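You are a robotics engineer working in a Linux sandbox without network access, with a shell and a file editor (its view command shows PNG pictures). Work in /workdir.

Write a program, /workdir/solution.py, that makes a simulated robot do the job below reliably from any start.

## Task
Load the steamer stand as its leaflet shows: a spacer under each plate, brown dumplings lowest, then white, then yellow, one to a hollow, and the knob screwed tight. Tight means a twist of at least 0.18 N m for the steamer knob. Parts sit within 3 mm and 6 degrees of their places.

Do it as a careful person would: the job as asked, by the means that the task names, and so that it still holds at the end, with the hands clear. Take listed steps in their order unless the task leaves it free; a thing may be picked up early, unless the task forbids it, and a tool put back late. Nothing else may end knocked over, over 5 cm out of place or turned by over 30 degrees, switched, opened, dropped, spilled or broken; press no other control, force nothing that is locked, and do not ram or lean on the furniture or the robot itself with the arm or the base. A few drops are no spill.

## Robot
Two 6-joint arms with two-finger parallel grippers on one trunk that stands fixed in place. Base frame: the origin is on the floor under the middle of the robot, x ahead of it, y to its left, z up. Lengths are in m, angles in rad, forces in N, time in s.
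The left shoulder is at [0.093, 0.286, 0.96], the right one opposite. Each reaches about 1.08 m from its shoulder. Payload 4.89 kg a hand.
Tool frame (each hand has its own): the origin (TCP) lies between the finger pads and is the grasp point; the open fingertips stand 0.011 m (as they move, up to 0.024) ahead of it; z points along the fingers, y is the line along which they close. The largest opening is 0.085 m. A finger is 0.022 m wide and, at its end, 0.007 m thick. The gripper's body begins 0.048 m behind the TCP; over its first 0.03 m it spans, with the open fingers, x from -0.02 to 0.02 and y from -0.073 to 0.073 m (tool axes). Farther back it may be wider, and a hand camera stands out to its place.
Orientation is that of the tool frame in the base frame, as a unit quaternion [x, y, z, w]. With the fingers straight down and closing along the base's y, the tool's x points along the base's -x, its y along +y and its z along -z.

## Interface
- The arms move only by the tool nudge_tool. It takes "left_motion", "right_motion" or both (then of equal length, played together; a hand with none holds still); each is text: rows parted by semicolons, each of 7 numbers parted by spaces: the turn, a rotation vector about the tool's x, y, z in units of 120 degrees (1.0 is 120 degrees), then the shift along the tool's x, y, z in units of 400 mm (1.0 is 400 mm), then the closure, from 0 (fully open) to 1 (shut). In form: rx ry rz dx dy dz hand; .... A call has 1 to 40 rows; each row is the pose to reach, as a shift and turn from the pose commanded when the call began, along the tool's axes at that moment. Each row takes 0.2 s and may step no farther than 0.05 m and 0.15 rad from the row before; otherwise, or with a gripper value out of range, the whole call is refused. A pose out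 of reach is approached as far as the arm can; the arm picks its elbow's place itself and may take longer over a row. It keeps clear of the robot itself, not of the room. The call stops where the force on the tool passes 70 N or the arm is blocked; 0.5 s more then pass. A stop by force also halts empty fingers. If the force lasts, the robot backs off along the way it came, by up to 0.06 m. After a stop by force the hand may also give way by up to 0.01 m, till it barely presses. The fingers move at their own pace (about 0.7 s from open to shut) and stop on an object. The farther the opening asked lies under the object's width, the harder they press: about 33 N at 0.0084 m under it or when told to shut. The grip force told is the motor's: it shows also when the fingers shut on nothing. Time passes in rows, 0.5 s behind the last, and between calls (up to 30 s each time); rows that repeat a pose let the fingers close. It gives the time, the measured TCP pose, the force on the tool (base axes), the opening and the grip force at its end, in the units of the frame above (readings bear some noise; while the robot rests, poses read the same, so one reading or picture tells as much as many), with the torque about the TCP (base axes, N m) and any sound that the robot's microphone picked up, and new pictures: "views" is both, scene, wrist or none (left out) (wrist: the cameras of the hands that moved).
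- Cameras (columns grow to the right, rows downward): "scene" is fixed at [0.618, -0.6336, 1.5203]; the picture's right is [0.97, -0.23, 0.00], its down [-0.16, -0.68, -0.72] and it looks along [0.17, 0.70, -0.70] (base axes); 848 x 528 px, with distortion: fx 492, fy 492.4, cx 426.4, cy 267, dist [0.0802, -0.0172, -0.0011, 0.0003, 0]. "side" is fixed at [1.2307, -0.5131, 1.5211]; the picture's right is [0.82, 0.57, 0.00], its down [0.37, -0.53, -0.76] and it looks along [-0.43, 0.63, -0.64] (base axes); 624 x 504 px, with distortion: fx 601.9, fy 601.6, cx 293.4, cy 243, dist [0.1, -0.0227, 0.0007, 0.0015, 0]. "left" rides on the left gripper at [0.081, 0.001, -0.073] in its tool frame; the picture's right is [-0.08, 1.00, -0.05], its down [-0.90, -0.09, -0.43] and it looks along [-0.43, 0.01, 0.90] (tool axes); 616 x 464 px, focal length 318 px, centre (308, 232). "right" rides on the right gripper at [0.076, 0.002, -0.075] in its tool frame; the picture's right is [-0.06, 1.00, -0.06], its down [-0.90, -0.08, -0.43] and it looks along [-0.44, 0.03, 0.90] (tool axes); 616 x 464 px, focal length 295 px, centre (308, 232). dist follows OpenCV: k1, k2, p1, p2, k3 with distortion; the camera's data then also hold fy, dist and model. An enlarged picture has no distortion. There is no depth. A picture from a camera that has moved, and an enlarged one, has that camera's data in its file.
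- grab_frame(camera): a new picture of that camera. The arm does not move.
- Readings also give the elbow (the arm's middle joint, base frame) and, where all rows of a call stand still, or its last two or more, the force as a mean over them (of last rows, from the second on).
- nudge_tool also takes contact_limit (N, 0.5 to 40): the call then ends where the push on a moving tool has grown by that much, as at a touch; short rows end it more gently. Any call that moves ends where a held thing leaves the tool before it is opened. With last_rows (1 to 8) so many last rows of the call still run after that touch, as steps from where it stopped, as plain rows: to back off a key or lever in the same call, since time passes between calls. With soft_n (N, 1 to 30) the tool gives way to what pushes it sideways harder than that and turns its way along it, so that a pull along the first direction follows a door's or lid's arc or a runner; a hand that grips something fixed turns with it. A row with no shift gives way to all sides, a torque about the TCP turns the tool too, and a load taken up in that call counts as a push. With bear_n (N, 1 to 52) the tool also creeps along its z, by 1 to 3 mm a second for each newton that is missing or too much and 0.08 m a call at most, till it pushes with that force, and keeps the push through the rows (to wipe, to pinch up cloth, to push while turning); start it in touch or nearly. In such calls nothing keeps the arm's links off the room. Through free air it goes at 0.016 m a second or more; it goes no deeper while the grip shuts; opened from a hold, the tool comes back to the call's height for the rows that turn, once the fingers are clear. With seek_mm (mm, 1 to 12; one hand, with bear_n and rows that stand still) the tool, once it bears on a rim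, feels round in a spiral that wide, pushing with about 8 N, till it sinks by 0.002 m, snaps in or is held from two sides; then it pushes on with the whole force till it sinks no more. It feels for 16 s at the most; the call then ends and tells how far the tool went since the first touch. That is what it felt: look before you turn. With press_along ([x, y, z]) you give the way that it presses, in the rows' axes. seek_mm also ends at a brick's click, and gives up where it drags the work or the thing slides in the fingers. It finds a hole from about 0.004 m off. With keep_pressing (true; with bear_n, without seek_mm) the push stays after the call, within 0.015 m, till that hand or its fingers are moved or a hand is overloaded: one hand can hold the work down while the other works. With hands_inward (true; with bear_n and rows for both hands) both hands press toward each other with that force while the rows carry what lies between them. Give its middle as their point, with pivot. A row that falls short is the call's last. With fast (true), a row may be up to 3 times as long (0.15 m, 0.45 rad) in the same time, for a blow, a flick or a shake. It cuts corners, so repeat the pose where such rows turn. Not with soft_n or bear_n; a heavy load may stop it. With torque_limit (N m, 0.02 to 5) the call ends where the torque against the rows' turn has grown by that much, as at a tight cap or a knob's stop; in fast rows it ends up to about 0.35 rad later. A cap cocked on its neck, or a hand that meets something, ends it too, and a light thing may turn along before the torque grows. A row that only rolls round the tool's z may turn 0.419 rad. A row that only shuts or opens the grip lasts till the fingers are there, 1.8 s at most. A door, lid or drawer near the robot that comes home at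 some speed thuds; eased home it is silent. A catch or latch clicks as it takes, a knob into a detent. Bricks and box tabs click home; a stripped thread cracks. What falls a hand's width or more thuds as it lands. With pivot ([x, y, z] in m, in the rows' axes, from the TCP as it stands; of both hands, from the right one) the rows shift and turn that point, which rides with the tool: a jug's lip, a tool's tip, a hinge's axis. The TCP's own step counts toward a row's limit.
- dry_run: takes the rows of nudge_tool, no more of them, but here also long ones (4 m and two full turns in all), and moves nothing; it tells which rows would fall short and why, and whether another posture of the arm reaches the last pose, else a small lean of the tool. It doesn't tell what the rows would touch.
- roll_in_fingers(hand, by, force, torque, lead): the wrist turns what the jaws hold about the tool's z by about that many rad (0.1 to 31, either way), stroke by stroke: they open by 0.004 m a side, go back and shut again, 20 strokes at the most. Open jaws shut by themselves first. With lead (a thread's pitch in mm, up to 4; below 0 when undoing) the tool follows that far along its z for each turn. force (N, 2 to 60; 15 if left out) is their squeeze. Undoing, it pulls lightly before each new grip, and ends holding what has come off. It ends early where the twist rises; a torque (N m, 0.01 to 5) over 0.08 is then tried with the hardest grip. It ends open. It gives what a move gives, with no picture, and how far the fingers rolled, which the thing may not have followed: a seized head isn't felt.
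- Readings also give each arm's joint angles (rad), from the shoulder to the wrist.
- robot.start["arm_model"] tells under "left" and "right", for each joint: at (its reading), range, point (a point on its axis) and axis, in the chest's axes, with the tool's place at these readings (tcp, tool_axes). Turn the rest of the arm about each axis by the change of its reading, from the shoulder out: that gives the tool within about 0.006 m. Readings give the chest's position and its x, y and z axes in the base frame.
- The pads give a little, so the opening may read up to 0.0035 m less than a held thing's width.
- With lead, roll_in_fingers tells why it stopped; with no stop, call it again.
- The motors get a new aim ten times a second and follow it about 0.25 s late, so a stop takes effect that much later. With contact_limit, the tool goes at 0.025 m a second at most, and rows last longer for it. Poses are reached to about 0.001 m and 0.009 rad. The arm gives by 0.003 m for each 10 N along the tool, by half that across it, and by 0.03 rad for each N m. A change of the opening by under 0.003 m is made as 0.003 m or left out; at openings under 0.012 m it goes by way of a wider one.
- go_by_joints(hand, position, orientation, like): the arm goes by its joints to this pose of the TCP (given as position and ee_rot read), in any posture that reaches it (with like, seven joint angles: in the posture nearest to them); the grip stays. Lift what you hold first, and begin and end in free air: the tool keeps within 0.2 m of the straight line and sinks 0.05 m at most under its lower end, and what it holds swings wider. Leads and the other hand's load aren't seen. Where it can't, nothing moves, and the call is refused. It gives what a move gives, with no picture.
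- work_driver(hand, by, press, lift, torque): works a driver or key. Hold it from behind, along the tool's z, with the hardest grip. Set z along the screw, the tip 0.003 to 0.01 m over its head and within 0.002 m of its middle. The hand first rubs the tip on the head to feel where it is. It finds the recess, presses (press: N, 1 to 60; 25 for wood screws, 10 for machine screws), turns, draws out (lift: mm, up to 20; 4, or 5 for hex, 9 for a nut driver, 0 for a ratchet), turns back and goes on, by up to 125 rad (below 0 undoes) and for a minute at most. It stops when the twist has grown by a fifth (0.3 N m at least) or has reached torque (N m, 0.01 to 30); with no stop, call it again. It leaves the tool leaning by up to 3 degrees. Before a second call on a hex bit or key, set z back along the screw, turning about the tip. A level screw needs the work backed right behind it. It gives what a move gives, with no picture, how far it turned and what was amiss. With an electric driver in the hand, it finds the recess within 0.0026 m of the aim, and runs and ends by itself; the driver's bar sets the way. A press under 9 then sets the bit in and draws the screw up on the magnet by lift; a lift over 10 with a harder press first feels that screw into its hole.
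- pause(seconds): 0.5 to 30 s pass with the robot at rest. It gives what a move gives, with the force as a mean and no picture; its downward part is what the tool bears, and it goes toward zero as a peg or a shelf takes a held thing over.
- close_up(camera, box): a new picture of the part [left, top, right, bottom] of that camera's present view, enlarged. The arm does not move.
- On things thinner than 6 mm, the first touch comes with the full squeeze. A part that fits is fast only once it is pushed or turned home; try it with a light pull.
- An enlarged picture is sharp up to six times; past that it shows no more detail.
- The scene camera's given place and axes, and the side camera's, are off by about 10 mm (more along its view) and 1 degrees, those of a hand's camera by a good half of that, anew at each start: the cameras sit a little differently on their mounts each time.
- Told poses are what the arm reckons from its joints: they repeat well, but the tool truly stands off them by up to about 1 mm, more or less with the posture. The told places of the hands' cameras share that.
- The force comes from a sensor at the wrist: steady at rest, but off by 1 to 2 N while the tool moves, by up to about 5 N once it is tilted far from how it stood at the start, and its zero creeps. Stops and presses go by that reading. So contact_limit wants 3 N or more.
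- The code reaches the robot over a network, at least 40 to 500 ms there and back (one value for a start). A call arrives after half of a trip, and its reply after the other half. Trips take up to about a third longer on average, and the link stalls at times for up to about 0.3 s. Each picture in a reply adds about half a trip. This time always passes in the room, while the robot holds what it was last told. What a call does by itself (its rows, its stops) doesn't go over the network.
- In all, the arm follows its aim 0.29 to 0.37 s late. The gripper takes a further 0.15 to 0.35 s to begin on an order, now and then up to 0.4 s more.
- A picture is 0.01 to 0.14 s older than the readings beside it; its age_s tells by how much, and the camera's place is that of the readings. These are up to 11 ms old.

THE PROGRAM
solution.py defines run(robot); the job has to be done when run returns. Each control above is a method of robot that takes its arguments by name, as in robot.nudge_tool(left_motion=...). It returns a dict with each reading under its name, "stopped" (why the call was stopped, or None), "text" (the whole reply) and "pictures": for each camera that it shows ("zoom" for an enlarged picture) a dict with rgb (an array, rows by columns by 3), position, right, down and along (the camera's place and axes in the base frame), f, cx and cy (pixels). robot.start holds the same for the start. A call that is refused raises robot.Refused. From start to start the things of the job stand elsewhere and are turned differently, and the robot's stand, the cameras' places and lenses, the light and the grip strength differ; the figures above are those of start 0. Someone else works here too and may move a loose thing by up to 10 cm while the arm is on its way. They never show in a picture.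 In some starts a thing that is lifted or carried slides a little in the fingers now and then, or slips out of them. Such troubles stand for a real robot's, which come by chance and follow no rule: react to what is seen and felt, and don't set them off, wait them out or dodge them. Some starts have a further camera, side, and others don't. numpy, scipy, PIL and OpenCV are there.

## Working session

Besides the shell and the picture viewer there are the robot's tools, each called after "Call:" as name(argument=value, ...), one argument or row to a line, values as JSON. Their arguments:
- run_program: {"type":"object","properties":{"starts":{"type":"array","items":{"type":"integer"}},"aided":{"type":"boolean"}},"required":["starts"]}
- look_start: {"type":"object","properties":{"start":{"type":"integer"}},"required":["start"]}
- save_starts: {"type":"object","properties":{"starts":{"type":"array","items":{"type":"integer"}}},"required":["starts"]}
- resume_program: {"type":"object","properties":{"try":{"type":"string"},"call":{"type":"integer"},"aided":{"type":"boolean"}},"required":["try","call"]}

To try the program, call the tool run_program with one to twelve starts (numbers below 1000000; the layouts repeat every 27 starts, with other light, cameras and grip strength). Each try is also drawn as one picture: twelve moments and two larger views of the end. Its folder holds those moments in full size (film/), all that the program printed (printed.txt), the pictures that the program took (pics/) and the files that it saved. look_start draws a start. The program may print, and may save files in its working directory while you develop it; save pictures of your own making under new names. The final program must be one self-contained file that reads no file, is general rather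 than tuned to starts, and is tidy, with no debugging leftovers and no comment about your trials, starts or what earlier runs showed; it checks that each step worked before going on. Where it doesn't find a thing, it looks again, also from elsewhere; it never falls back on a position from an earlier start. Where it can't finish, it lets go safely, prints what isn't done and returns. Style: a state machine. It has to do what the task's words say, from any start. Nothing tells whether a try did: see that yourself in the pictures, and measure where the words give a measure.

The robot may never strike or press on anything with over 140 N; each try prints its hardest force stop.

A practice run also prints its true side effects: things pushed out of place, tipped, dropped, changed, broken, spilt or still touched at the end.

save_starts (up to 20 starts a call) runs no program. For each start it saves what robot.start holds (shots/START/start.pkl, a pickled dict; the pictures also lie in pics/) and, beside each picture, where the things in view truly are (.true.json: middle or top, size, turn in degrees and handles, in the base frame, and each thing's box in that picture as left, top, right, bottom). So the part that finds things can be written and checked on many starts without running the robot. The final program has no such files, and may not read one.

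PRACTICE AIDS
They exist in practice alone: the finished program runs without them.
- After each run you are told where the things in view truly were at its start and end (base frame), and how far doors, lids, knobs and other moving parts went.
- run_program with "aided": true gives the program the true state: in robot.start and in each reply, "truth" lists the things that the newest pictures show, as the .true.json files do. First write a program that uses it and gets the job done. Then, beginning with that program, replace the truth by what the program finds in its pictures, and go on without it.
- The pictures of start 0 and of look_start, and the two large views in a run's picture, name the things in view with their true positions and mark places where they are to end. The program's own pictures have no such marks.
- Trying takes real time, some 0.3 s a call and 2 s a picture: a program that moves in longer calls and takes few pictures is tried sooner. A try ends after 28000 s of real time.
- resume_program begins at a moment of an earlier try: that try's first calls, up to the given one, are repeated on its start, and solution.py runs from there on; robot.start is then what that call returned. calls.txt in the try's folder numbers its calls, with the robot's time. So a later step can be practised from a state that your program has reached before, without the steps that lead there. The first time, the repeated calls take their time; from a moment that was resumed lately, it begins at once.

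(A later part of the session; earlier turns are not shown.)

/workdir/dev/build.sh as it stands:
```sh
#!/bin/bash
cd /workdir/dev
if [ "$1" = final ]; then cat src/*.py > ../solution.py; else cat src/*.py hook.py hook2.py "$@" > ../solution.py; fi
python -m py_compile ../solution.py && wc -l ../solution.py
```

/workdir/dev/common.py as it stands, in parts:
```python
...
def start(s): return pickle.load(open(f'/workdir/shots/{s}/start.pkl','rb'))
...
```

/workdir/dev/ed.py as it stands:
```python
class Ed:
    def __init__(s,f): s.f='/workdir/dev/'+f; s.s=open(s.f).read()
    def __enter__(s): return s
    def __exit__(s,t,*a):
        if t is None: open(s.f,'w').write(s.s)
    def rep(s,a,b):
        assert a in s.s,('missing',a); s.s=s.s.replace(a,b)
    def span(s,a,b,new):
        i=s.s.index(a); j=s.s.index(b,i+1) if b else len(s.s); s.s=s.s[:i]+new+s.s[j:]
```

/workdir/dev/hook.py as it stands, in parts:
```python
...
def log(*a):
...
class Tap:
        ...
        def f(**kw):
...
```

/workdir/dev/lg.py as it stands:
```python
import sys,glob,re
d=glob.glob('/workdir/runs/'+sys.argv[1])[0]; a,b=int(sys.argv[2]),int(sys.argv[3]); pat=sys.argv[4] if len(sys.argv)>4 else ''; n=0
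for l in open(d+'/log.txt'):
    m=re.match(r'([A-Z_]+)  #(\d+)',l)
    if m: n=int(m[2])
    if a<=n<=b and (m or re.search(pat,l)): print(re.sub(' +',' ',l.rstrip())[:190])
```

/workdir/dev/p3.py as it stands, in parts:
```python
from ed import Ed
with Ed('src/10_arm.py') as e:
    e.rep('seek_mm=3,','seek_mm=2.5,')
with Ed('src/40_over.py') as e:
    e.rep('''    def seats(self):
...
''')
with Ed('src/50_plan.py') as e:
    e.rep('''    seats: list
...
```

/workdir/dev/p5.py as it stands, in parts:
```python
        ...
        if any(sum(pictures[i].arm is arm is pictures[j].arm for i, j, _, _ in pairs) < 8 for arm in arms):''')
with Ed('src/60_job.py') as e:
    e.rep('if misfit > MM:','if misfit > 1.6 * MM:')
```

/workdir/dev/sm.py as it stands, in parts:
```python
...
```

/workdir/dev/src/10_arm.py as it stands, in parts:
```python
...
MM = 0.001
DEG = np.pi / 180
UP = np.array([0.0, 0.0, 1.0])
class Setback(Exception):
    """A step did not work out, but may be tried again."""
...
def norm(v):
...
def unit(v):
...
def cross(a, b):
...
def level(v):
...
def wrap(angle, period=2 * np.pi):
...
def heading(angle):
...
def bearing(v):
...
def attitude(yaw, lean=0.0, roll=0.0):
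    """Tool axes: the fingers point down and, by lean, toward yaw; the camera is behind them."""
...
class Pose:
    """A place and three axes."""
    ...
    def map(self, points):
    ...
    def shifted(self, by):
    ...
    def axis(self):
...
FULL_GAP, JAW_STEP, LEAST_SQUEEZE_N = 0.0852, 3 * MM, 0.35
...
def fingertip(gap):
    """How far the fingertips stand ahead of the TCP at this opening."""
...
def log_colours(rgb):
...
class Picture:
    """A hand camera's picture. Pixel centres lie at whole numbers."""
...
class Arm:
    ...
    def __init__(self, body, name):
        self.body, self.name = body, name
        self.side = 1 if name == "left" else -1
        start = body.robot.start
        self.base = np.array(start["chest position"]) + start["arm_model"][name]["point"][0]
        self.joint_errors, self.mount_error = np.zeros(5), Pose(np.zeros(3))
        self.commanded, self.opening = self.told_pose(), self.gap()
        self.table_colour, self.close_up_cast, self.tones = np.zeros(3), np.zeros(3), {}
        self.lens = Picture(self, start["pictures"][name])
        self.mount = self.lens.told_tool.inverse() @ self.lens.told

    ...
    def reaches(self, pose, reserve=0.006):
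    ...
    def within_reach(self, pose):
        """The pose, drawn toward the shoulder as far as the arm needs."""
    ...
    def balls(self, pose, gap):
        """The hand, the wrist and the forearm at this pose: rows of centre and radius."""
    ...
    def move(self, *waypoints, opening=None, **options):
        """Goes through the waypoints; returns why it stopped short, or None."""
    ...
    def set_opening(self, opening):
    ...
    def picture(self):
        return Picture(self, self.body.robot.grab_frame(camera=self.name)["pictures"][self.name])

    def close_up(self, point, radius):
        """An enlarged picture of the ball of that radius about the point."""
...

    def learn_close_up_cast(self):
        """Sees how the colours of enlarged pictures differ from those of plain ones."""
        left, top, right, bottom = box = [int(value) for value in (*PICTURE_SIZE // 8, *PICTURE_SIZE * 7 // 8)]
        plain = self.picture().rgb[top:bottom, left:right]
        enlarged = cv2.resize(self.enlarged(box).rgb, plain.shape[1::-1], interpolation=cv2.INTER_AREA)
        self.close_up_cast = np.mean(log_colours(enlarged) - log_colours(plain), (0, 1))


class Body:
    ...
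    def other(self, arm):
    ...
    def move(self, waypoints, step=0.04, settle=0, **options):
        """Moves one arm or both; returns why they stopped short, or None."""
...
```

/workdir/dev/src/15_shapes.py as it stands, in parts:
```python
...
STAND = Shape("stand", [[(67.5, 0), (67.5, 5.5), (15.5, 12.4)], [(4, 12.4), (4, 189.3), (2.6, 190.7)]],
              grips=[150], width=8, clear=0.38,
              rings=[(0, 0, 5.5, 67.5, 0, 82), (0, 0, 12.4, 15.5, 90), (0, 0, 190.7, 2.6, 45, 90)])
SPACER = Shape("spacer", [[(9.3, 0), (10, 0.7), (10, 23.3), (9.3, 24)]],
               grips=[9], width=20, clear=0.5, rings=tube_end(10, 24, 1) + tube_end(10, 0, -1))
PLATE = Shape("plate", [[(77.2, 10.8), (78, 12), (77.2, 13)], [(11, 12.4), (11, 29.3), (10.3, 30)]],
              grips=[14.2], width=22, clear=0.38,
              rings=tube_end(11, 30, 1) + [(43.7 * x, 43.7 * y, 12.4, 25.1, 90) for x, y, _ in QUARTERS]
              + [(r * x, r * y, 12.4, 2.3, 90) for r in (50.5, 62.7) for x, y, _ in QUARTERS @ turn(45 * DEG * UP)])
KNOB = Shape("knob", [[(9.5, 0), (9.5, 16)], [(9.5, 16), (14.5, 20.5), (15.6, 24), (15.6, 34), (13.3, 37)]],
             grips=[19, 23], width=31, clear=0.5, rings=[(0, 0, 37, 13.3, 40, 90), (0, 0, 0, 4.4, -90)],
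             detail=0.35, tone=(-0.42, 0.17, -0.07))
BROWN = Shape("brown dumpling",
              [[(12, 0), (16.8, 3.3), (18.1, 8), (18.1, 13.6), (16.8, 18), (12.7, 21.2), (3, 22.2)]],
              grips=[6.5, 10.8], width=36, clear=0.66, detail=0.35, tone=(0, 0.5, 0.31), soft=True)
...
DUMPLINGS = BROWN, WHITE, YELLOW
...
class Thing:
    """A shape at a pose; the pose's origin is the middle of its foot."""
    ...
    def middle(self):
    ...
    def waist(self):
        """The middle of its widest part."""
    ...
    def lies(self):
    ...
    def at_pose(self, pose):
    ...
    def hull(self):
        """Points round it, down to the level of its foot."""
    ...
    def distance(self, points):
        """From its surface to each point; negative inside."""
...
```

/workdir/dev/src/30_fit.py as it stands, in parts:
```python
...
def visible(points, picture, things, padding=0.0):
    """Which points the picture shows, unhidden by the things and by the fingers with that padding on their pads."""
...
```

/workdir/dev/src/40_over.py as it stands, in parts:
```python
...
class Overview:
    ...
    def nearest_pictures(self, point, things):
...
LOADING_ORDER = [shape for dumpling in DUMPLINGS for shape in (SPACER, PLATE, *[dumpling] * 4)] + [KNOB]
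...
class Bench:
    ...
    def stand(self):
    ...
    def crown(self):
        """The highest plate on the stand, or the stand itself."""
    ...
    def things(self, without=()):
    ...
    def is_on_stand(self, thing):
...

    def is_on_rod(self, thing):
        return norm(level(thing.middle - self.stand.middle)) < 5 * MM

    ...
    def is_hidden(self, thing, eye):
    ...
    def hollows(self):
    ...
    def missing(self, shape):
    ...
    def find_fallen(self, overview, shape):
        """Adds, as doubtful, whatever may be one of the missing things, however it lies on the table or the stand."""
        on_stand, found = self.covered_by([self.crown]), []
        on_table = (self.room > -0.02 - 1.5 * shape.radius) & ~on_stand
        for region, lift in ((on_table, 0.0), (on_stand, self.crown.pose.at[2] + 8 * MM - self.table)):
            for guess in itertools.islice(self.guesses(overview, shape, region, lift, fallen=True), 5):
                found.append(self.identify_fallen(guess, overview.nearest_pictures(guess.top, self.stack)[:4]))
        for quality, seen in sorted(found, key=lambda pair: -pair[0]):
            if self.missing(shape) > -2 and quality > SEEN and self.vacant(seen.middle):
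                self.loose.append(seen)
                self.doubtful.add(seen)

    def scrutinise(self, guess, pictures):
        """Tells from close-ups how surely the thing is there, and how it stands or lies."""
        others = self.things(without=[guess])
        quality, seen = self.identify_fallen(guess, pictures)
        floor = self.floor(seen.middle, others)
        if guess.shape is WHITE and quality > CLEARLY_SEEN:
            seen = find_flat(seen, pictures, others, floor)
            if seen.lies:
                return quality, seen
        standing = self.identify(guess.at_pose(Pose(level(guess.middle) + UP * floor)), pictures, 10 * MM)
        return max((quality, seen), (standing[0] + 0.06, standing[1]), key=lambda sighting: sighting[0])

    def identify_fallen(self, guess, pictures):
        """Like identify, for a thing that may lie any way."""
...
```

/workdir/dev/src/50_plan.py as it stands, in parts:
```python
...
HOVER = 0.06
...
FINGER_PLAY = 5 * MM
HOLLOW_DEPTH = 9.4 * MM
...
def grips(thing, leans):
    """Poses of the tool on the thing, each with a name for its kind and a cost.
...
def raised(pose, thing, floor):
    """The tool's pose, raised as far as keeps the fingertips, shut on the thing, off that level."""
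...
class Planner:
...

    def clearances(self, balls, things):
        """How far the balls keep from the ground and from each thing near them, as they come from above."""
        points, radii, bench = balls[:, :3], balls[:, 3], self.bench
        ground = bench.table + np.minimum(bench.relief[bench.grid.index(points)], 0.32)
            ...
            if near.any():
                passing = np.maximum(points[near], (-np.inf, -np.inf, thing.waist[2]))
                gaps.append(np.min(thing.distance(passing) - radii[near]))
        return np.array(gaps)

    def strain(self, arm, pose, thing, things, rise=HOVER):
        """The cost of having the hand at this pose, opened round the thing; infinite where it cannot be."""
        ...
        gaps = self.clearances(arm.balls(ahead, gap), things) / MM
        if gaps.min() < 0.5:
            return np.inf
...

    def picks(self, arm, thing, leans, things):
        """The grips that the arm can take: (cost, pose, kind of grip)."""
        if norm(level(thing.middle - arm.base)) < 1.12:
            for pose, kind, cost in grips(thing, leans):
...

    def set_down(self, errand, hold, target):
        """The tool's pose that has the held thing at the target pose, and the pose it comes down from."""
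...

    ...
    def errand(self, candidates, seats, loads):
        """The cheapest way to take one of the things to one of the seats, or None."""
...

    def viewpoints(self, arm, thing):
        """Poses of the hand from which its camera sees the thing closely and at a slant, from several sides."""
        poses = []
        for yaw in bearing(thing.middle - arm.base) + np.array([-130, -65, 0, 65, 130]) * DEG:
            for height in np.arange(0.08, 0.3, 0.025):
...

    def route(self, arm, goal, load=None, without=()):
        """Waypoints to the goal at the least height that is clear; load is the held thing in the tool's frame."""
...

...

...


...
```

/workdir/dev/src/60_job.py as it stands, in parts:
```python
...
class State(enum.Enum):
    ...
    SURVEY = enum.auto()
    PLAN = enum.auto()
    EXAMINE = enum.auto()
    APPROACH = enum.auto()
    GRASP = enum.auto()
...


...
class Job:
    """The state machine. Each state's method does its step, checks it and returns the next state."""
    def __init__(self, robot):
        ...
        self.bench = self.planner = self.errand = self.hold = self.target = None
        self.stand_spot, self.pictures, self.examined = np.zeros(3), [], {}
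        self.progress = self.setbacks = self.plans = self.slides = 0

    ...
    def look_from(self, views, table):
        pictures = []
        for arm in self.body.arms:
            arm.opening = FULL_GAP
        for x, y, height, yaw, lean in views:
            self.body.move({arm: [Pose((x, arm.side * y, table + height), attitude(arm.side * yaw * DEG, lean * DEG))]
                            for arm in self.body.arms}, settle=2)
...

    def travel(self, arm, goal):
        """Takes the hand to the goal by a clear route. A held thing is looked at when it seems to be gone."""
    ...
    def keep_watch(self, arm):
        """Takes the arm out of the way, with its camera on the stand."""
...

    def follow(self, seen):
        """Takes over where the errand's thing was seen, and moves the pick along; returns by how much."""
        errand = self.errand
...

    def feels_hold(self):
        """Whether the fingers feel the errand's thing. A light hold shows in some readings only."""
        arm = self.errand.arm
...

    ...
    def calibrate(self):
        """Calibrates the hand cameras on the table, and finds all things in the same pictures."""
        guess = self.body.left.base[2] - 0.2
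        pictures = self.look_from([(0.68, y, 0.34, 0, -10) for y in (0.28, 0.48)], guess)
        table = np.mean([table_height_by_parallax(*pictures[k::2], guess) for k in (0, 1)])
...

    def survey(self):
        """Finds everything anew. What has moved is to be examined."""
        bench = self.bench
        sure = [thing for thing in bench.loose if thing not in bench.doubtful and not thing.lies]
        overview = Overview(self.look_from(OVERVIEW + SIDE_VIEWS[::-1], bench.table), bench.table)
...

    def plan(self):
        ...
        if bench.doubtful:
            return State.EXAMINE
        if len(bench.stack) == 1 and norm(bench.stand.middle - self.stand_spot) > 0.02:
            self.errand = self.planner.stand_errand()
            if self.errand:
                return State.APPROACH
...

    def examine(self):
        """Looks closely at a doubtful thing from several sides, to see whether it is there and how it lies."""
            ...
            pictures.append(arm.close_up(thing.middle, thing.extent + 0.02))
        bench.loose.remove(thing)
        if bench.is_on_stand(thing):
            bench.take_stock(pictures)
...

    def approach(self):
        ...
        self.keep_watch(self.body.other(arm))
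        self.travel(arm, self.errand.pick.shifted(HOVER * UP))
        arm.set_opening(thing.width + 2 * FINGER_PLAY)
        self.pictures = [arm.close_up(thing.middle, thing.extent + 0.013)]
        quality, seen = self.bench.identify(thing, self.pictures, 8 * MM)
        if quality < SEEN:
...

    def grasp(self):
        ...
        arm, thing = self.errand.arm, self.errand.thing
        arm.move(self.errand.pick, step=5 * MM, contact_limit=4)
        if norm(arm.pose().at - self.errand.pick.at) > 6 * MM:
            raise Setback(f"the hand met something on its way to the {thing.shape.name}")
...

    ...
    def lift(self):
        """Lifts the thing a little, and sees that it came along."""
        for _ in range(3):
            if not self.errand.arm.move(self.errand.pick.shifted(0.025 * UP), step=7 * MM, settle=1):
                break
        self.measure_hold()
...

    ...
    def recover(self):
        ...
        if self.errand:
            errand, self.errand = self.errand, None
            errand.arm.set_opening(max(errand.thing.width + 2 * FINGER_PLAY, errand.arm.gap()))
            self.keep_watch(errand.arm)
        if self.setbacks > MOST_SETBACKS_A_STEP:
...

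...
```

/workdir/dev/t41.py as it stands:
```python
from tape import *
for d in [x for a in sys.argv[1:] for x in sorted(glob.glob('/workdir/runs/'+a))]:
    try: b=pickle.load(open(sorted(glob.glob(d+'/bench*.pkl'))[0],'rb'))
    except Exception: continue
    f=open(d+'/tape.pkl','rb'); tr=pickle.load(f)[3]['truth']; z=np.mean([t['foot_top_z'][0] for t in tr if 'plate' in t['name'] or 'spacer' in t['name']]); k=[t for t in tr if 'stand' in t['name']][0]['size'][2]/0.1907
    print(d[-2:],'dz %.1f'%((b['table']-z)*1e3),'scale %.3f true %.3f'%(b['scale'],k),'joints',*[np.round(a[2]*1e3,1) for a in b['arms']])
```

View /workdir/pics/a.png

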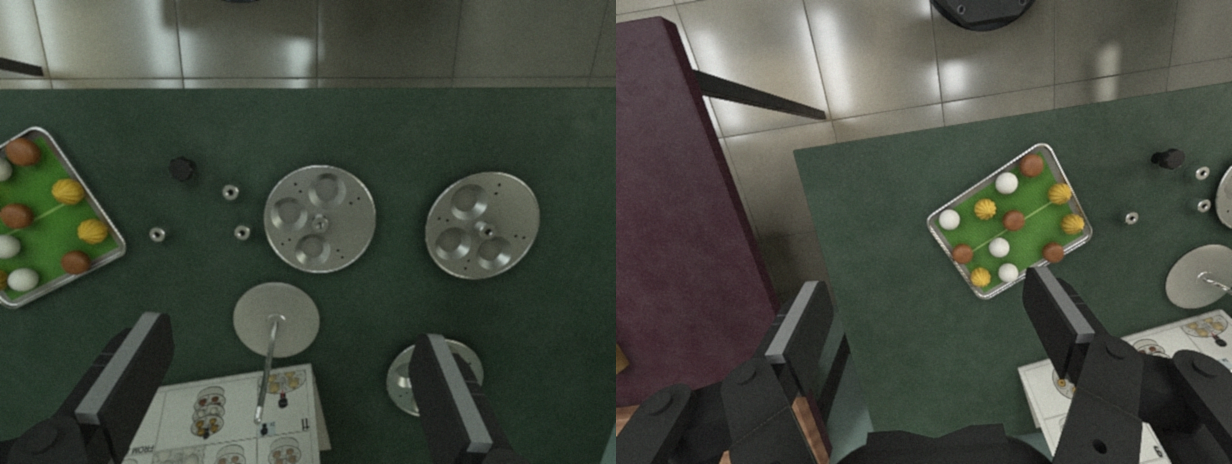

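```bash
cd /workdir/dev && cat > p6.py <<'E'
from ed import Ed
with Ed('src/10_arm.py') as e:
    e.rep('''        self.table_colour, self.close_up_cast, self.tones = np.zeros(3), np.zeros(3), {}
''','''        self.table_colour, self.close_up_cast, self.tones, self.frames = np.zeros(3), np.zeros(3), {}, 1
''')
    e.rep('''        return Picture(self, self.body.robot.grab_frame(camera=self.name)["pictures"][self.name])
''','''        """A plain picture: the mean of as many frames as the camera's noise calls for."""
        frames = [self.body.robot.grab_frame(camera=self.name)["pictures"][self.name] for _ in range(self.frames)]
        rgb = np.mean([frame["rgb"] for frame in frames], 0).round().astype(np.uint8)
        return Picture(self, dict(frames[-1], rgb=rgb))
''')
    e.rep('''    def learn_close_up_cast(self):
''','''    def learn_noise(self):
        first, second = (log_colours(self.picture().rgb).mean(2) for _ in range(2))
        self.frames = min(int(self.frames * np.var(first - second) / 0.03 ** 2) + 1, 4)

    def learn_close_up_cast(self):
''')
with Ed('src/40_over.py') as e:
    e.rep('''    def is_on_rod(self, thing):
''','''    def is_sheltered(self, thing):
        """Whether it lies under the plates on the stand, wholly or in part."""
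        return (thing.middle[2] < self.crown.lowest and thing.shape not in (STAND, PLATE)
                and norm(level(thing.middle - self.stand.middle)) < self.crown.radius + thing.radius)

    def is_on_rod(self, thing):
''')
    e.rep('''                found.append(self.identify_fallen(guess, overview.nearest_pictures(guess.top, self.stack)[:4]))
        for quality, seen in sorted(found, key=lambda pair: -pair[0]):
            if self.missing(shape) > -2 and''','''                found.append(self.identify_fallen(guess, overview.nearest_pictures(guess.top, self.stack)[:4]))
        self.add_doubtful(found)

    def find_sheltered(self, pictures, shape):
        """Adds, as doubtful, whatever may be one of the missing things under the plates on the stand."""
        found = []
        for radius, step in ((0.052, 30), (0.078, 20)):
            for spoke in heading(np.arange(0, 360, step) * DEG):
                guess = Thing(shape, Pose(self.stand.pose.at + self.scale * radius * spoke + 4 * MM * UP), self.scale)
                showing = [picture for picture in pictures if visible(guess.middle[None], picture, self.stack)[0]
                           and (picture.pose.at - self.stand.middle) @ spoke > 0]
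                found.append(self.identify_fallen(guess, showing))
        self.add_doubtful(found)

    def add_doubtful(self, sightings):
        for quality, seen in sorted(sightings, key=lambda sighting: -sighting[0]):
            if self.missing(seen.shape) > -2 and''')
with Ed('src/50_plan.py') as e:
    e.rep('''    def clearances(self, balls, things):
        """How far the balls keep from the ground and from each thing near them, as they come from above."""''','''    def clearances(self, balls, things, from_above=True):
        """How far the balls keep from the ground and from each thing near them."""''')
    e.rep('''                passing = np.maximum(points[near], (-np.inf, -np.inf, thing.waist[2]))
''','''                passing = np.maximum(points[near], (-np.inf, -np.inf, from_above * thing.waist[2]))
''')
    e.span('''    def strain(self''','''        if gaps.min() < 0.5''','''    def entry(self, pick, thing):
        """Where the hand comes down for the pick: beside the plates, if it has to reach under them."""
        return pick.shifted(self.bench.is_sheltered(thing) * (3 * MM * UP - 0.06 * unit(level(pick.axis).round(6))))

    def strain(self, arm, pose, thing, things, rise=HOVER, from_above=True):
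        """The cost of having the hand at this pose, opened round the thing; infinite where it cannot be."""
        if pose.axis[2] > -0.5 or not (arm.reaches(pose) and arm.reaches(pose.shifted(rise * UP))):
            return np.inf
        gap = thing.width + 2 * FINGER_PLAY
        ahead = pose.shifted(pose.axis * (fingertip(thing.width) - fingertip(gap)))
        gaps = self.clearances(arm.balls(ahead, gap), things, from_above) / MM
''')
    e.span('''        if norm(level(thing.middle - arm.base)) < 1.12:''','''    def set_down''','''        bench, sheltered = self.bench, self.bench.is_sheltered(thing)
        in_hollow = thing.shape.soft and bench.crown.shape is PLATE and bench.is_on_stand(thing) and not sheltered
        for pose, kind, cost in grips(thing, leans) if norm(level(thing.middle - arm.base)) < 1.12 else ():
            if in_hollow:
                pose = raised(pose, thing, bench.hollows()[0, 2] + HOLLOW_DEPTH * thing.scale)
            cost += self.strain(arm, pose, thing, things, from_above=not sheltered)
            if sheltered and cost < np.inf:
                entry = self.entry(pose, thing)
                drawn_out = thing.at_pose(thing.pose.shifted(entry.at - pose.at))
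                cost += np.inf if bench.is_sheltered(drawn_out) else self.strain(arm, entry, thing, things)
            if cost < np.inf:
                yield cost + 6 * sum(norm(pose.at - pick.at) < 0.01 and pose.axes[:, 0] @ pick.axes[:, 0] > 0.9
                                     for pick in self.failed), pose, kind

''')
    e.rep('''        return pick.shifted(self.bench.is_sheltered(thing) * (3 * MM * UP - 0.06 * unit(level(pick.axis).round(6))))
''','''        way = unit(cross(pick.axes[:, 1], UP))
        way *= np.sign(way @ (thing.middle - self.bench.stand.middle))
        return pick.shifted(self.bench.is_sheltered(thing) * (0.06 * way + 3 * MM * UP))
''')
    e.span('''        poses = []
        for yaw in bearing''','''    def route''','''        bench, poses = self.bench, []
        away = 0.14 if thing is bench.stand else 0.11 if bench.is_sheltered(thing) else 0.075
        spot = thing.pose.at + 0.02 * UP if thing is bench.stand else thing.middle
        for yaw in bearing(spot - arm.base) + np.linspace(-130, 130, 5 if away < 0.1 else 7) * DEG:
            for height in np.arange(0.08, 0.3, 0.025):
                lean = np.arctan2(away, height) - 24 * DEG
                pose = arm.within_reach(Pose(spot + height * UP - away * heading(yaw), attitude(yaw, lean)))
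                if self.clearances(arm.balls(pose, FULL_GAP), bench.things()).min() > 0.018:
                    poses.append(pose)
                    break
        return [pose for pose in poses if not bench.is_sheltered(thing)
                or level(spot - bench.stand.middle) @ (pose.at - bench.stand.middle) > 0.03 * away]

''')
with Ed('src/60_job.py') as e:
    e.rep('''    PLAN = enum.auto()
''','''    PLAN = enum.auto()
    PEER = enum.auto()
''')
    e.rep('''        guess = self.body.left.base[2] - 0.2
''','''        for arm in self.body.arms:
            arm.learn_noise()
        guess = self.body.left.base[2] - 0.2
''')
    e.rep('''self.stand_spot, self.pictures, self.examined = np.zeros(3), [], {}''','''self.stand_spot, self.pictures, self.examined, self.peered = np.zeros(3), [], {}, False''')
    e.rep('''        bench = self.bench
        sure = [''','''        bench, self.peered = self.bench, False
        sure = [''')
    e.rep('''            return State.EXAMINE
        if len(bench.stack) == 1''','''            return State.EXAMINE
        if not self.peered and bench.crown.shape is PLATE and max(map(bench.missing, LOADING_ORDER)) > 0:
            return State.PEER
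        if len(bench.stack) == 1''')
    e.span('''    def examine(self):''','''        bench.loose.remove(thing)
        if bench.is_on_stand''','''    def peer(self):
        """Looks under the plates for what is missing."""
        bench, self.peered = self.bench, True
        pictures = self.look_round(bench.stand, bench.stand.pose.at + 0.02 * UP, bench.crown.radius + 0.02)
        for shape in (*DUMPLINGS, SPACER, KNOB):
            if bench.missing(shape) > 0:
                bench.find_sheltered(pictures, shape)
        return State.PLAN

    def examine(self):
        """Looks closely at a doubtful thing, to see whether it is there and how it lies."""
        bench, thing = self.bench, self.bench.doubtful.pop()
        pictures = self.look_round(thing, thing.middle, thing.extent + 0.02)
''')
    e.rep('''    def follow(self, seen):
''','''    def look_round(self, thing, spot, radius):
        """Close-ups of a spot of the thing from several sides."""
        arm, pictures = min(self.body.arms, key=lambda arm: norm(spot - arm.base)), []
        self.keep_watch(self.body.other(arm))
        arm.opening = FULL_GAP
        for pose in self.planner.viewpoints(arm, thing, spot):
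            self.travel(arm, pose)
            pictures.append(arm.close_up(spot, radius))
        return pictures

    def follow(self, seen):
''')
    e.rep('''        self.travel(arm, self.errand.pick.shifted(HOVER * UP))
        arm.set_opening(thing.width + 2 * FINGER_PLAY)
        self.pictures = [arm.close_up(thing.middle, thing.extent + 0.013)]
''','''        self.travel(arm, self.entry().shifted(HOVER * UP))
        arm.set_opening(thing.width + 2 * FINGER_PLAY)
        self.pictures = [arm.close_up(thing.middle, thing.extent + 0.013)]
        if self.bench.is_hidden(thing, self.pictures[0].pose.at):
            return State.GRASP
''')
    e.rep('''        arm.move(self.errand.pick, step=5 * MM, contact_limit=4)
''','''        arm.move(self.entry(), self.errand.pick, step=5 * MM, contact_limit=4)
''')
    e.rep('''            if not self.errand.arm.move(self.errand.pick.shifted(0.025 * UP), step=7 * MM, settle=1):
''','''            if not self.errand.arm.move(entry, entry.shifted(0.025 * UP), step=7 * MM, settle=1):
''')
    e.rep('''        """Lifts the thing a little, and sees that it came along."""
''','''        """Lifts the thing a little, and sees that it came along."""
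        self.errand.pick = entry = self.entry()
''')
    e.rep('''    def feels_hold(self):
''','''    def entry(self):
        return self.planner.entry(self.errand.pick, self.errand.thing)

    def feels_hold(self):
''')
    e.rep('''            errand, self.errand = self.errand, None
            errand.arm.set_opening(max(errand.thing.width + 2 * FINGER_PLAY, errand.arm.gap()))
''','''            entry, errand, self.errand = self.entry(), self.errand, None
            errand.arm.set_opening(max(errand.thing.width + 2 * FINGER_PLAY, errand.arm.gap()))
            if norm(errand.arm.pose().at - errand.pick.at) < norm(entry.at - errand.pick.at):
                errand.arm.move(entry, step=7 * MM)
''')
with Ed('src/50_plan.py') as e:
    e.rep('''    def viewpoints(self, arm, thing):
        """Poses of the hand from which its camera sees the thing closely and at a slant, from several sides."""''','''    def viewpoints(self, arm, thing, spot):
        """Poses of the hand from which its camera sees that spot of the thing at a slant, from several sides."""''')
    e.rep('''        spot = thing.pose.at + 0.02 * UP if thing is bench.stand else thing.middle
''','')
E
python p6.py; cat > x6.py <<'E'
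# puts a dumpling under the plates, as if it had rolled there
_TUCK={}
def _plan(self,f=Job.plan):
    r=f(self); e=self.errand; b=self.bench; n=len(b.stack)
    if r is State.APPROACH and e.loads and n in _TUCK:
        rad,ang,tilt=_TUCK[n]; best=None; others=b.things([e.thing])
        for arm in self.body.arms:
            for th in [t for t in b.loose if t.shape is e.thing.shape]:
                for c,p,k in self.planner.picks(arm,th,np.array([-52+tilt])*DEG,b.things([th])):
                    if arm is e.arm and (not best or c<best[0]): best=c,p,th
        if best: e.pick,e.thing=best[1:]; e.tuck=_TUCK[n]
        else: log('  no tuck pick'); _TUCK[n+1]=_TUCK.pop(n)
    return r
Job.plan=_plan
def _carry2(self,f=Job.carry):
    e=self.errand; b=self.bench; arm=e.arm
    if not hasattr(e,'tuck'): return f(self)
    rad,ang,tilt=_TUCK.pop(len(b.stack)); things=b.things([e.thing])
    for a in (ang+np.arange(0,360,10))*DEG:
        ax=attitude(a,-52*DEG); th=e.thing.at_pose(Pose(np.zeros(3),ax)@self.hold)
        z=b.table+0.0015+(rad<0.079)*b.scale*(0.0055+max(0.0675-rad+0.012,0)*0.133)
        p=Pose(level(b.stand.middle+rad*b.scale*heading(a)-th.middle)+UP*(z-th.lowest),ax); en=p.shifted(0.06*heading(a))
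        free=min(t.distance(e.thing.at_pose(p@self.hold).hull()).min() for t in things)>0
        between=abs(wrap(a-bearing(b.stack[2].pose.axes[:,0])-45*DEG,90*DEG))<(20 if rad<0.079 and e.thing.shape is not BROWN else 50)*DEG
        if free and between and self.planner.strain(arm,p,e.thing,things,from_above=False)+self.planner.strain(arm,en,e.thing,things)<np.inf: break
    else: raise Setback('no tuck place')
    log('  INJECTED TUCK',rad,a/DEG,tilt); self.travel(arm,en.shifted(0.05*UP)); arm.move(en,p,step=0.005,contact_limit=4)
    arm.set_opening(e.thing.width+0.008); self.hold=None; arm.move(en,en.shifted(0.06*UP),step=0.007)
    raise Setback('tucked')
Job.carry=_carry2
_run0=run
def run(robot):
    k=int(robot.start['left_position'][0]*1e4)%2
    _TUCK.update([{3:(0.055,-90,0),9:(0.083,170,0),15:(0.066,60,80)},{4:(0.084,0,0),10:(0.068,90,0),16:(0.082,-100,0)}][k]); _run0(robot)
E
./build.sh x6.py
```

```text
2267 ../solution.py
```

Call:
run_program(
  starts=[49,50,56],
  aided=true,
)

```text
start 49: the program ran to its end; ended at 1571 s after 1035 calls; force stops 0; side effects: none; picture: runs/039_start49/film.png
truly, at the start (base frame, m): steamer stand middle [0.755, -0.085, 0.832], turned -87.0 degrees; spacer tube middle [0.621, -0.357, 0.755], turned 31.0 degrees; steamer plate middle [0.767, 0.129, 0.758], turned -48.0 degrees; jaggery dumpling middle [0.725, -0.188, 0.759], turned 18.0 degrees; jaggery dumpling middle [0.771, -0.31, 0.759], turned -36.0 degrees; jaggery dumpling middle [0.855, -0.218, 0.759], turned -47.0 degrees; jaggery dumpling middle [0.8, -0.212, 0.759], turned 135.0 degrees; spacer tube middle [0.922, -0.328, 0.755], turned 103.0 degrees; steamer plate middle [0.795, 0.336, 0.758], turned -16.0 degrees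; rice dumpling middle [0.785, -0.366, 0.763], turned -28.0 degrees; rice dumpling middle [0.844, -0.314, 0.763], turned -66.0 degrees; rice dumpling middle [0.841, -0.27, 0.763], turned 100.0 degrees; rice dumpling middle [0.727, -0.326, 0.763], turned -169.0 degrees; spacer tube middle [0.647, -0.164, 0.755], turned 54.0 degrees; steamer plate middle [0.997, 0.182, 0.758], turned -1.0 degrees; saffron dumpling middle [0.845, -0.373, 0.765], turned 3.0 degrees
truly, at the end (base frame, m): steamer stand middle [0.756, -0.085, 0.832], turned 162.0 degrees; spacer tube middle [0.757, -0.085, 0.767], turned -51.0 degrees; steamer plate middle [0.757, -0.085, 0.841], turned -156.0 degrees; jaggery dumpling middle [0.74, -0.048, 0.791], turned -137.0 degrees; jaggery dumpling middle [0.72, -0.103, 0.791], turned -161.0 degrees; jaggery dumpling middle [0.792, -0.069, 0.791], turned 171.0 degrees; jaggery dumpling middle [0.772, -0.122, 0.791], turned -49.0 degrees; spacer tube middle [0.756, -0.085, 0.866], turned 13.0 degrees; steamer plate middle [0.756, -0.085, 0.791], turned -156.0 degrees; rice dumpling middle [0.793, -0.069, 0.845], turned 143.0 degrees; rice dumpling middle [0.773, -0.121, 0.845], turned -118.0 degrees; rice dumpling middle [0.72, -0.101, 0.845], turned -26.0 degrees; rice dumpling middle [0.741, -0.048, 0.845], turned 51.0 degrees; spacer tube middle [0.756, -0.085, 0.816], turned -57.0 degrees; steamer plate middle [0.756, -0.085, 0.891], turned -157.0 degrees; saffron dumpling middle [0.791, -0.069, 0.897], turned -108.0 degrees
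carry: no tuck place
carry: tucked
grasp: the yellow dumpling is not between the fingers
carry: no tuck place
Done: the stand is loaded and the knob is tight.

start 50: the program ran to its end; ended at 1726 s after 1042 calls; force stops 0; side effects: none; picture: runs/039_start50/film.png
truly, at the start (base frame, m): steamer stand middle [0.9, 0.248, 0.83], turned 16.0 degrees; spacer tube middle [0.764, 0.075, 0.746], turned -80.0 degrees; steamer plate middle [0.729, 0.301, 0.749], turned 172.0 degrees; jaggery dumpling middle [0.666, -0.1, 0.749], turned 136.0 degrees; jaggery dumpling middle [0.821, -0.051, 0.749], turned -36.0 degrees; jaggery dumpling middle [0.812, -0.214, 0.749], turned 44.0 degrees; jaggery dumpling middle [0.756, -0.125, 0.749], turned 79.0 degrees; spacer tube middle [0.751, 0.194, 0.746], turned -150.0 degrees; steamer plate middle [0.718, 0.529, 0.749], turned -143.0 degrees; rice dumpling middle [0.854, -0.131, 0.754], turned -139.0 degrees; rice dumpling middle [0.746, -0.235, 0.754], turned 118.0 degrees; rice dumpling middle [0.803, -0.149, 0.754], turned -120.0 degrees; rice dumpling middle [0.691, -0.14, 0.754], turned -158.0 degrees; spacer tube middle [0.695, 0.177, 0.746], turned 38.0 degrees; steamer plate middle [0.983, 0.515, 0.749], turned 172.0 degrees; saffron dumpling middle [0.77, -0.021, 0.756], turned 81.0 degrees
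truly, at the end (base frame, m): steamer stand middle [0.857, 0.181, 0.83], turned -46.0 degrees; spacer tube middle [0.857, 0.18, 0.868], turned -153.0 degrees; steamer plate middle [0.857, 0.18, 0.84], turned 134.0 degrees; jaggery dumpling middle [0.888, 0.148, 0.785], turned 76.0 degrees; jaggery dumpling middle [0.887, 0.212, 0.785], turned -156.0 degrees; jaggery dumpling middle [0.824, 0.151, 0.785], turned 87.0 degrees; jaggery dumpling middle [0.827, 0.212, 0.785], turned 64.0 degrees; spacer tube middle [0.857, 0.181, 0.813], turned 177.0 degrees; steamer plate middle [0.857, 0.181, 0.786], turned 134.0 degrees; rice dumpling middle [0.826, 0.148, 0.844], turned 142.0 degrees; rice dumpling middle [0.888, 0.211, 0.844], turned 58.0 degrees; rice dumpling middle [0.826, 0.211, 0.844], turned -165.0 degrees; rice dumpling middle [0.888, 0.149, 0.844], turned 171.0 degrees; steamer plate middle [0.857, 0.181, 0.895], turned 134.0 degrees; saffron dumpling middle [0.827, 0.212, 0.901], turned 65.0 degrees; saffron dumpling middle [0.888, 0.15, 0.901], turned -129.0 degrees
carry: no tuck place
carry: no tuck place
carry: no tuck place
Done: the stand is loaded and the knob is tight.

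start 56: the program ran to its end; ended at 1391 s after 1039 calls; force stops 0; side effects: none; picture: runs/039_start56/film.png
truly, at the start (base frame, m): steamer stand middle [0.848, 0.023, 0.828], turned 90.0 degrees; spacer tube middle [0.913, -0.114, 0.745], turned -155.0 degrees; steamer plate middle [0.681, 0.131, 0.748], turned 175.0 degrees; jaggery dumpling middle [0.765, -0.184, 0.748], turned 115.0 degrees; jaggery dumpling middle [0.879, -0.186, 0.748], turned -33.0 degrees; jaggery dumpling middle [0.751, -0.378, 0.748], turned 113.0 degrees; jaggery dumpling middle [0.823, -0.213, 0.748], turned 80.0 degrees; spacer tube middle [0.66, -0.388, 0.745], turned -146.0 degrees; steamer plate middle [0.719, 0.38, 0.748], turned -69.0 degrees; rice dumpling middle [0.763, -0.325, 0.753], turned 14.0 degrees; rice dumpling middle [0.821, -0.264, 0.753], turned 158.0 degrees; rice dumpling middle [0.828, -0.311, 0.753], turned -8.0 degrees; rice dumpling middle [0.817, -0.386, 0.753], turned -128.0 degrees; spacer tube middle [0.958, -0.304, 0.745], turned 123.0 degrees; steamer plate middle [0.879, 0.269, 0.748], turned -51.0 degrees; saffron dumpling middle [0.778, -0.243, 0.755], turned 175.0 degrees
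truly, at the end (base frame, m): steamer stand middle [0.68, -0.075, 0.828], turned 76.0 degrees; spacer tube middle [0.68, -0.075, 0.811], turned -169.0 degrees; steamer plate middle [0.68, -0.075, 0.838], turned 178.0 degrees; jaggery dumpling middle [0.69, -0.033, 0.783], turned 71.0 degrees; jaggery dumpling middle [0.722, -0.086, 0.783], turned 42.0 degrees; jaggery dumpling middle [0.668, -0.117, 0.783], turned 113.0 degrees; jaggery dumpling middle [0.637, -0.065, 0.783], turned 68.0 degrees; spacer tube middle [0.68, -0.075, 0.757], turned -115.0 degrees; steamer plate middle [0.68, -0.075, 0.784], turned -104.0 degrees; rice dumpling middle [0.724, -0.076, 0.841], turned 27.0 degrees; rice dumpling middle [0.638, -0.073, 0.841], turned 171.0 degrees; rice dumpling middle [0.681, -0.031, 0.841], turned 80.0 degrees; rice dumpling middle [0.68, -0.118, 0.841], turned -71.0 degrees; spacer tube middle [0.68, -0.075, 0.865], turned 125.0 degrees; steamer plate middle [0.68, -0.075, 0.892], turned -92.0 degrees; saffron dumpling middle [0.723, -0.077, 0.898], turned -171.0 degrees
approach: the stand is not where it was
carry: no tuck place
carry: no tuck place
carry: no tuck place
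Done: the stand is loaded and the knob is tight.
```

```bash
cd /workdir/dev; python sm.py '039*'; python t38.py '039*'; python t41.py '039*'; grep -n -A60 'INJECTED TUCK' /workdir/runs/039_start49/log.txt | grep -v '  fit' | cut -c1-170 | head -30; grep -E '^(PEER|EXAMINE)|scrutin' /workdir/runs/039_start49/log.txt | cut -c1-170
```

```text
039_start49 t=1564.7 Rsp Lpl Rbr Rbr PUT#164 SUR#172 EXA Rbr Rbr Rbr Rsp Lpl Rwh Rwh DROP SUR#435 EXA Rwh Rwh Lwh> Lwh> EXA Lwh Rsp Lpl Rye Rye Rye EXA Rye !!#722 the yellow dumpling is not between the fingers SUR#726 Rye Rye EXA Rye PUT#809 SUR#817 EXA Rye Rye Rye Rye Rkn SCR#1012 TIG#1017 Rkn WIT#1034
039_start50 t=1719.3 Lst> Lsp Lpl Lbr PUT#192 SUR#200 EXA Lbr Lbr Lbr Lbr Lsp Lpl Lwh PUT#492 SUR#500 EXA Lwh Lwh Lwh Rwh Lsp Lpl Lye PUT#793 SUR#801 EXA Lye Lye Lye Lye Lkn SCR#1023 TIG#1028 Lkn WIT#1041
039_start56 t=1385.9 Lst> !!#77 the stand is not where it was SUR#83 Lst> Rsp Lpl Rbr Rbr Rbr Rbr Rsp PUT#364 SUR#370 EXA Rsp Lpl Rwh PUT#523 SUR#532 EXA Rwh Rwh Rwh Rwh Rsp Lpl Rye PUT#807 SUR#815 EXA Rye Rye Rye Rye Rkn SCR#1021 TIG#1025 tq tq Rkn WIT#1038
49 j0.5 j1.8 j0.7 j0.5 r0.7 r0.7 r0.5 r0.5 s1.9
50 j1.4 j1.7 j1.5 j0.9 r1.6 r0.8 r0.8 r0.8 s0.9
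56 j0.5 j0.5 j1.5 j1.1 r0.9 r1.4 r0.9 r1.5 s0.6
49 dz 0.2 scale 0.919 true 0.918 joints [0.4 0.4 0.  2.2 0.1] [ 0.5  0.7 -0.4  2.4  0.2]
50 dz 0.9 scale 1.011 true 1.007 joints [-0.1 -0.2 -0.6  1.2  0.2] [-0.2 -0.5 -0.3  1.5  0.5]
56 dz 0.1 scale 0.996 true 0.991 joints [ 0.6 -0.1  0.2 -0.7 -0.1] [ 0.1 -0.4 -0.5  0.2  0.1]
316:  INJECTED TUCK 0.068 110.0 0
317-RECOVER  #433 t=573.3
318-SURVEY  #435 t=580.6
341-PLAN  #489 t=632.1
342-EXAMINE  #489 t=632.1
346-  scrutinised white dumpling q0.92 4 pics tilt 83 truth: d=[-0.9 -0.2 -0.5] tilt=70
347-PLAN  #497 t=657.0
348-   right white dumpling [ 0.844 -0.314  0.762] att [-45.  -0.   0.] load cpu 1.1
349-APPROACH  #497 t=657.0
351-GRASP  #500 t=665.1
354-   gap 29.1 squeeze 1.0 force [-0.5, 0.3, 0.7] att [-45.1  -0.   -0.1]
355-LIFT  #509 t=675.8
358-CARRY  #512 t=677.6
362-   gap 29.1 squeeze 1.0 force [0.2, -0.2, -0.9] att [15.2  0.1  0.2]
363-LOWER  #519 t=682.5
364-   gap 29.1 squeeze 1.1 force [-0.3, -0.6, -0.3] att [15.2  0.2  0.1]
365-   placed off by [-0.87 -0.05  2.41] aim [-0.18 -0.01  2.41]
366-RELEASE  #520 t=686.0
367-INSPECT  #524 t=691.6
371-PLAN  #526 t=691.6
372-   right white dumpling [ 0.841 -0.269  0.762] att [-0. -0.  0.] load cpu 0.7
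373-APPROACH  #526 t=691.6
375-GRASP  #529 t=697.0
EXAMINE  #226 t=282.5
  scrutinised brown dumpling q0.89 5 pics tilt 2 truth: d=[-0.8 -0.1 -0. ] tilt=0
EXAMINE  #489 t=632.1
  scrutinised white dumpling q0.92 4 pics tilt 83 truth: d=[-0.9 -0.2 -0.5] tilt=70
EXAMINE  #585 t=774.1
  scrutinised white dumpling q0.99 5 pics tilt 0 truth: d=[ 0.1  0.1 -0.4] tilt=0
EXAMINE  #709 t=953.3
  scrutinised yellow dumpling q0.83 5 pics tilt 0 
EXAMINE  #783 t=1062.3
  scrutinised yellow dumpling q0.82 5 pics tilt 0 
EXAMINE  #871 t=1178.8
  scrutinised yellow dumpling q0.82 5 pics tilt 1 
```

```bash
cd /workdir/dev && python lg.py 039_start49 550 590 'att|stopp|fit' | cut -c1-150 | head -30; python lg.py 039_start49 700 726 'att|stopp|fit|!!' | cut -c1-150; python show.py '039_start49/f*_grasp_yello*'; cat show.py
```

```text
LOWER #551 t=716.2
 gap 28.5 squeeze 1.4 force [0.4, -0.4, -0.1] att [-14.3 -0.3 0.3]
RELEASE #552 t=719.8
INSPECT #556 t=726.2
 fit219 white q=0.19 at [ 0.7248 -0.0553 0.8444] moved [-1.4 0.6 0. ] tilt 0.0
 fit220 white q=0.94 at [ 0.783 -0.1124 0.8444] moved [-0.4 -0.1 0. ] tilt 0.0 truth: d=[-0. -0.4 -0.6] tilt=0
 fit221 white q=0.19 at [ 0.7248 -0.0553 0.8444] moved [-1.4 0.6 0. ] tilt 0.0
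PLAN #558 t=726.2
 left white dumpling [ 0.727 -0.01 0.758] att [-69. 28. 0.] aside [0.71 0.075 0.744] cpu 1.7
APPROACH #558 t=726.2
 fit222 white q=0.98 at [ 0.7271 -0.0093 0.7585] moved [0. 1. 0.] tilt 82.7 truth: d=[-0.9 0.7 -0.5] tilt=70
GRASP #562 t=740.8
 fit223 white q=0.95 at [ 0.7271 -0.0093 0.7585] moved [ 0. -0. 0.] tilt 82.7 truth: d=[-0.9 0.7 -0.5] tilt=70
 fit224 white q=0.92 at [ 0.7273 -0.0094 0.7585] moved [ 0.2 -0.1 0. ] tilt 82.7 truth: d=[-0.7 0.6 -0.5] tilt=70
 gap 28.5 squeeze 1.1 force [-1.2, -1.9, -0.8] att [-68.9 27.9 -0.2]
LIFT #574 t=756.7
 fit225 white q=0.88 at [0.7058 0.0459 0.7876] moved [ 0.3 -0.2 0.8] tilt 82.7 truth: d=[-0.2 0.9 -0.4] tilt=91
 fit226 white q=0.90 at [0.7058 0.0462 0.7877] moved [0.2 0.1 0.9] tilt 83.3 truth: d=[-0.2 1.2 -0.3] tilt=91
CARRY #577 t=760.2
 fit227 white q=0.93 at [0.7109 0.0754 0.8002] moved [ 0.6 0.3 -0.2] tilt 0.2 truth: d=[-0.1 0.4 0.2] tilt=8
 fit228 white q=0.94 at [0.7109 0.0754 0.7998] moved [ 0.6 0.3 -0.6] tilt 0.4 truth: d=[-0.1 0.4 -0.2] tilt=8
 gap 28.5 squeeze 1.2 force [2.2, 1.6, -1.1] att [ 25.5 -54.7 -0. ]
LOWER #580 t=765.7
 gap 28.5 squeeze 1.4 force [1.8, 1.4, -0.5] att [ 25.9 -54.8 -0.1]
RELEASE #581 t=768.6
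INSPECT #585 t=774.1
PLAN #585 t=774.1
 left white dumpling [0.71 0.075 0.759] att [-69. 28. 0.] aside [0.71 0.075 0.744] cpu 0.0
EXAMINE #585 t=774.1
 fit229 white q=0.94 at [0.7114 0.076 0.7586] moved [1.4 1. 0. ] tilt 39.9 truth: d=[-0.6 -0. -0.4] tilt=0
RELEASE #700 t=940.0
INSPECT #704 t=945.7
 fit276 yellow q=0.00 at [ 0.7838 -0.0559 0.896 ] moved [ 0. 0. -0.] tilt 0.0
 fit277 yellow q=0.32 at [ 0.725 -0.0557 0.896 ] moved [-2. 0.5 -0. ] tilt 0.0
 fit278 yellow q=0.70 at [ 0.7268 -0.1128 0.896 ] moved [-0.6 0.2 -0. ] tilt 0.0
 fit279 yellow q=0.00 at [ 0.7838 -0.0559 0.896 ] moved [ 0. 0. -0.] tilt 0.0
 fit280 yellow q=0.32 at [ 0.725 -0.0557 0.896 ] moved [-2. 0.5 -0. ] tilt 0.0
 fit281 yellow q=0.00 at [ 0.7842 -0.1127 0.896 ] moved [ 0. 0. -0.] tilt 0.0
PLAN #706 t=945.7
 right yellow dumpling [ 0.791 -0.261 0.764] att [-0. -0. 0.] load cpu 1.5
APPROACH #706 t=945.7
 fit282 yellow q=0.51 at [ 0.7904 -0.2607 0.7642] moved [-0.3 0.8 0. ] tilt 0.0
PLAN #709 t=953.3
 right yellow dumpling [ 0.791 -0.261 0.764] att [-45. -52. 0.] load cpu 0.0
EXAMINE #709 t=953.3
 fit283 yellow q=0.84 at [ 0.7903 -0.2617 0.7652] moved [-0.4 -0.2 1. ] tilt 0.4
 fit284 yellow q=0.83 at [ 0.7903 -0.2617 0.7652] moved [-0. -0. -0.] tilt 0.5
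 fit285 yellow q=0.73 at [ 0.7916 -0.2607 0.7504] moved [ 1.4 1. -2.8] tilt 167.0
 fit286 yellow q=0.77 at [ 0.7903 -0.2618 0.7642] moved [-0.5 -0.3 0. ] tilt 0.0
PLAN #719 t=973.2
 right yellow dumpling [ 0.79 -0.262 0.765] att [ 2. -0. 0.] load cpu 1.6
APPROACH #719 t=973.2
 fit287 yellow q=0.49 at [ 0.7901 -0.2616 0.7652] moved [-0.2 0.1 0. ] tilt 0.5
GRASP #722 t=984.8
 fit288 yellow q=0.48 at [ 0.7903 -0.2615 0.7652] moved [0.2 0.2 0. ] tilt 0.5
 fit289 yellow q=0.50 at [ 0.7904 -0.2614 0.7652] moved [0.2 0.2 0. ] tilt 0.5
 !! Setback('the yellow dumpling is not between the fingers')
RECOVER #724 t=988.3
SURVEY #726 t=996.0
 fit290 stand+15 q=0.65 at [ 0.7551 -0.0843 0.8319] moved [-0.6 0.1 0. ] tilt 0.0 truth: d=[ 0.1 0.7 -0.1] tilt=0
 fit291 stand+15 q=0.18 at [ 0.7506 -0.0332 0.8319] moved [-5. 51.3 0. ] tilt 0.0
 fit292 stand+15 q=0.14 at [ 1.0856 -0.2593 0.8319] moved [ 330. -174.9 0. ] tilt 0.0
 fit293 yellow q=0.25 at [ 0.781 -0.0576 0.896 ] moved [-2.3 -1.9 -0. ] tilt 0.0
 fit294 yellow q=0.32 at [ 0.722 -0.0575 0.896 ] moved [-4.5 -1.4 -0. ] tilt 0.0
 fit295 yellow q=0.25 at [ 0.7824 -0.1114 0.896 ] moved [-1.2 1.2 -0. ] tilt 0.0
 fit296 yellow q=0.25 at [ 0.781 -0.0576 0.896 ] moved [-2.3 -1.9 -0. ] tilt 0.0
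 fit297 yellow q=0.32 at [ 0.722 -0.0575 0.896 ] moved [-4.5 -1.4 -0. ] tilt 0.0
 fit298 yellow q=0.78 at [ 0.7265 -0.1128 0.896 ] moved [-0.3 0.1 -0. ] tilt 0.0
 fit299 yellow q=0.25 at [ 0.781 -0.0576 0.896 ] moved [-2.3 -1.9 -0. ] tilt 0.0
 fit300 yellow q=0.32 at [ 0.722 -0.0575 0.896 ] moved [-4.5 -1.4 -0. ] tilt 0.0
 fit301 yellow q=0.25 at [ 0.7824 -0.1114 0.896 ] moved [-1.2 1.2 -0. ] tilt 0.0
 fit302 yellow q=0.65 at [ 0.7022 -0.3625 0.7642] moved [-1.3 -0.5 0. ] tilt 0.0
 fit303 yellow q=0.65 at [ 0.7907 -0.2615 0.7642] moved [ 0.2 -0. 0. ] tilt 0.0
 fit304 yellow q=0.60 at [ 0.8456 -0.3728 0.7642] moved [ 2.6 -0.3 0. ] tilt 0.0 truth: d=[ 0.6 0.2 -0.8] tilt=0
 fit305 knob q=0.71 at [ 0.5974 -0.4272 0.7612] moved [-2.6 -0.7 0. ] tilt 0.0
import sys; sys.path.insert(0,'/workdir/dev')
from common import *
fs=[f for p in sys.argv[1:] for f in sorted(glob.glob('/workdir/runs/'+p))]; ims=[]
for f in fs:
    im=cv2.imread(f); 
    if im.shape[:2]==(308,308): parts=[im]
    elif im.shape[:2]==(308,616): parts=[im[:,:308].copy(),im[:,308:].copy()]
    else: parts=[im]
    cv2.putText(parts[0],f.split('/')[3].split('start')[-1]+' '+os.path.basename(f)[:-4],(3,16),0,0.55,(0,255,255),1); ims+=parts
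n=len(ims); c=min(n,6 if n<=24 else 8); sheet(ims,c,min(ims[0].shape[1],1850//c),'/workdir/pics/a.png')
```

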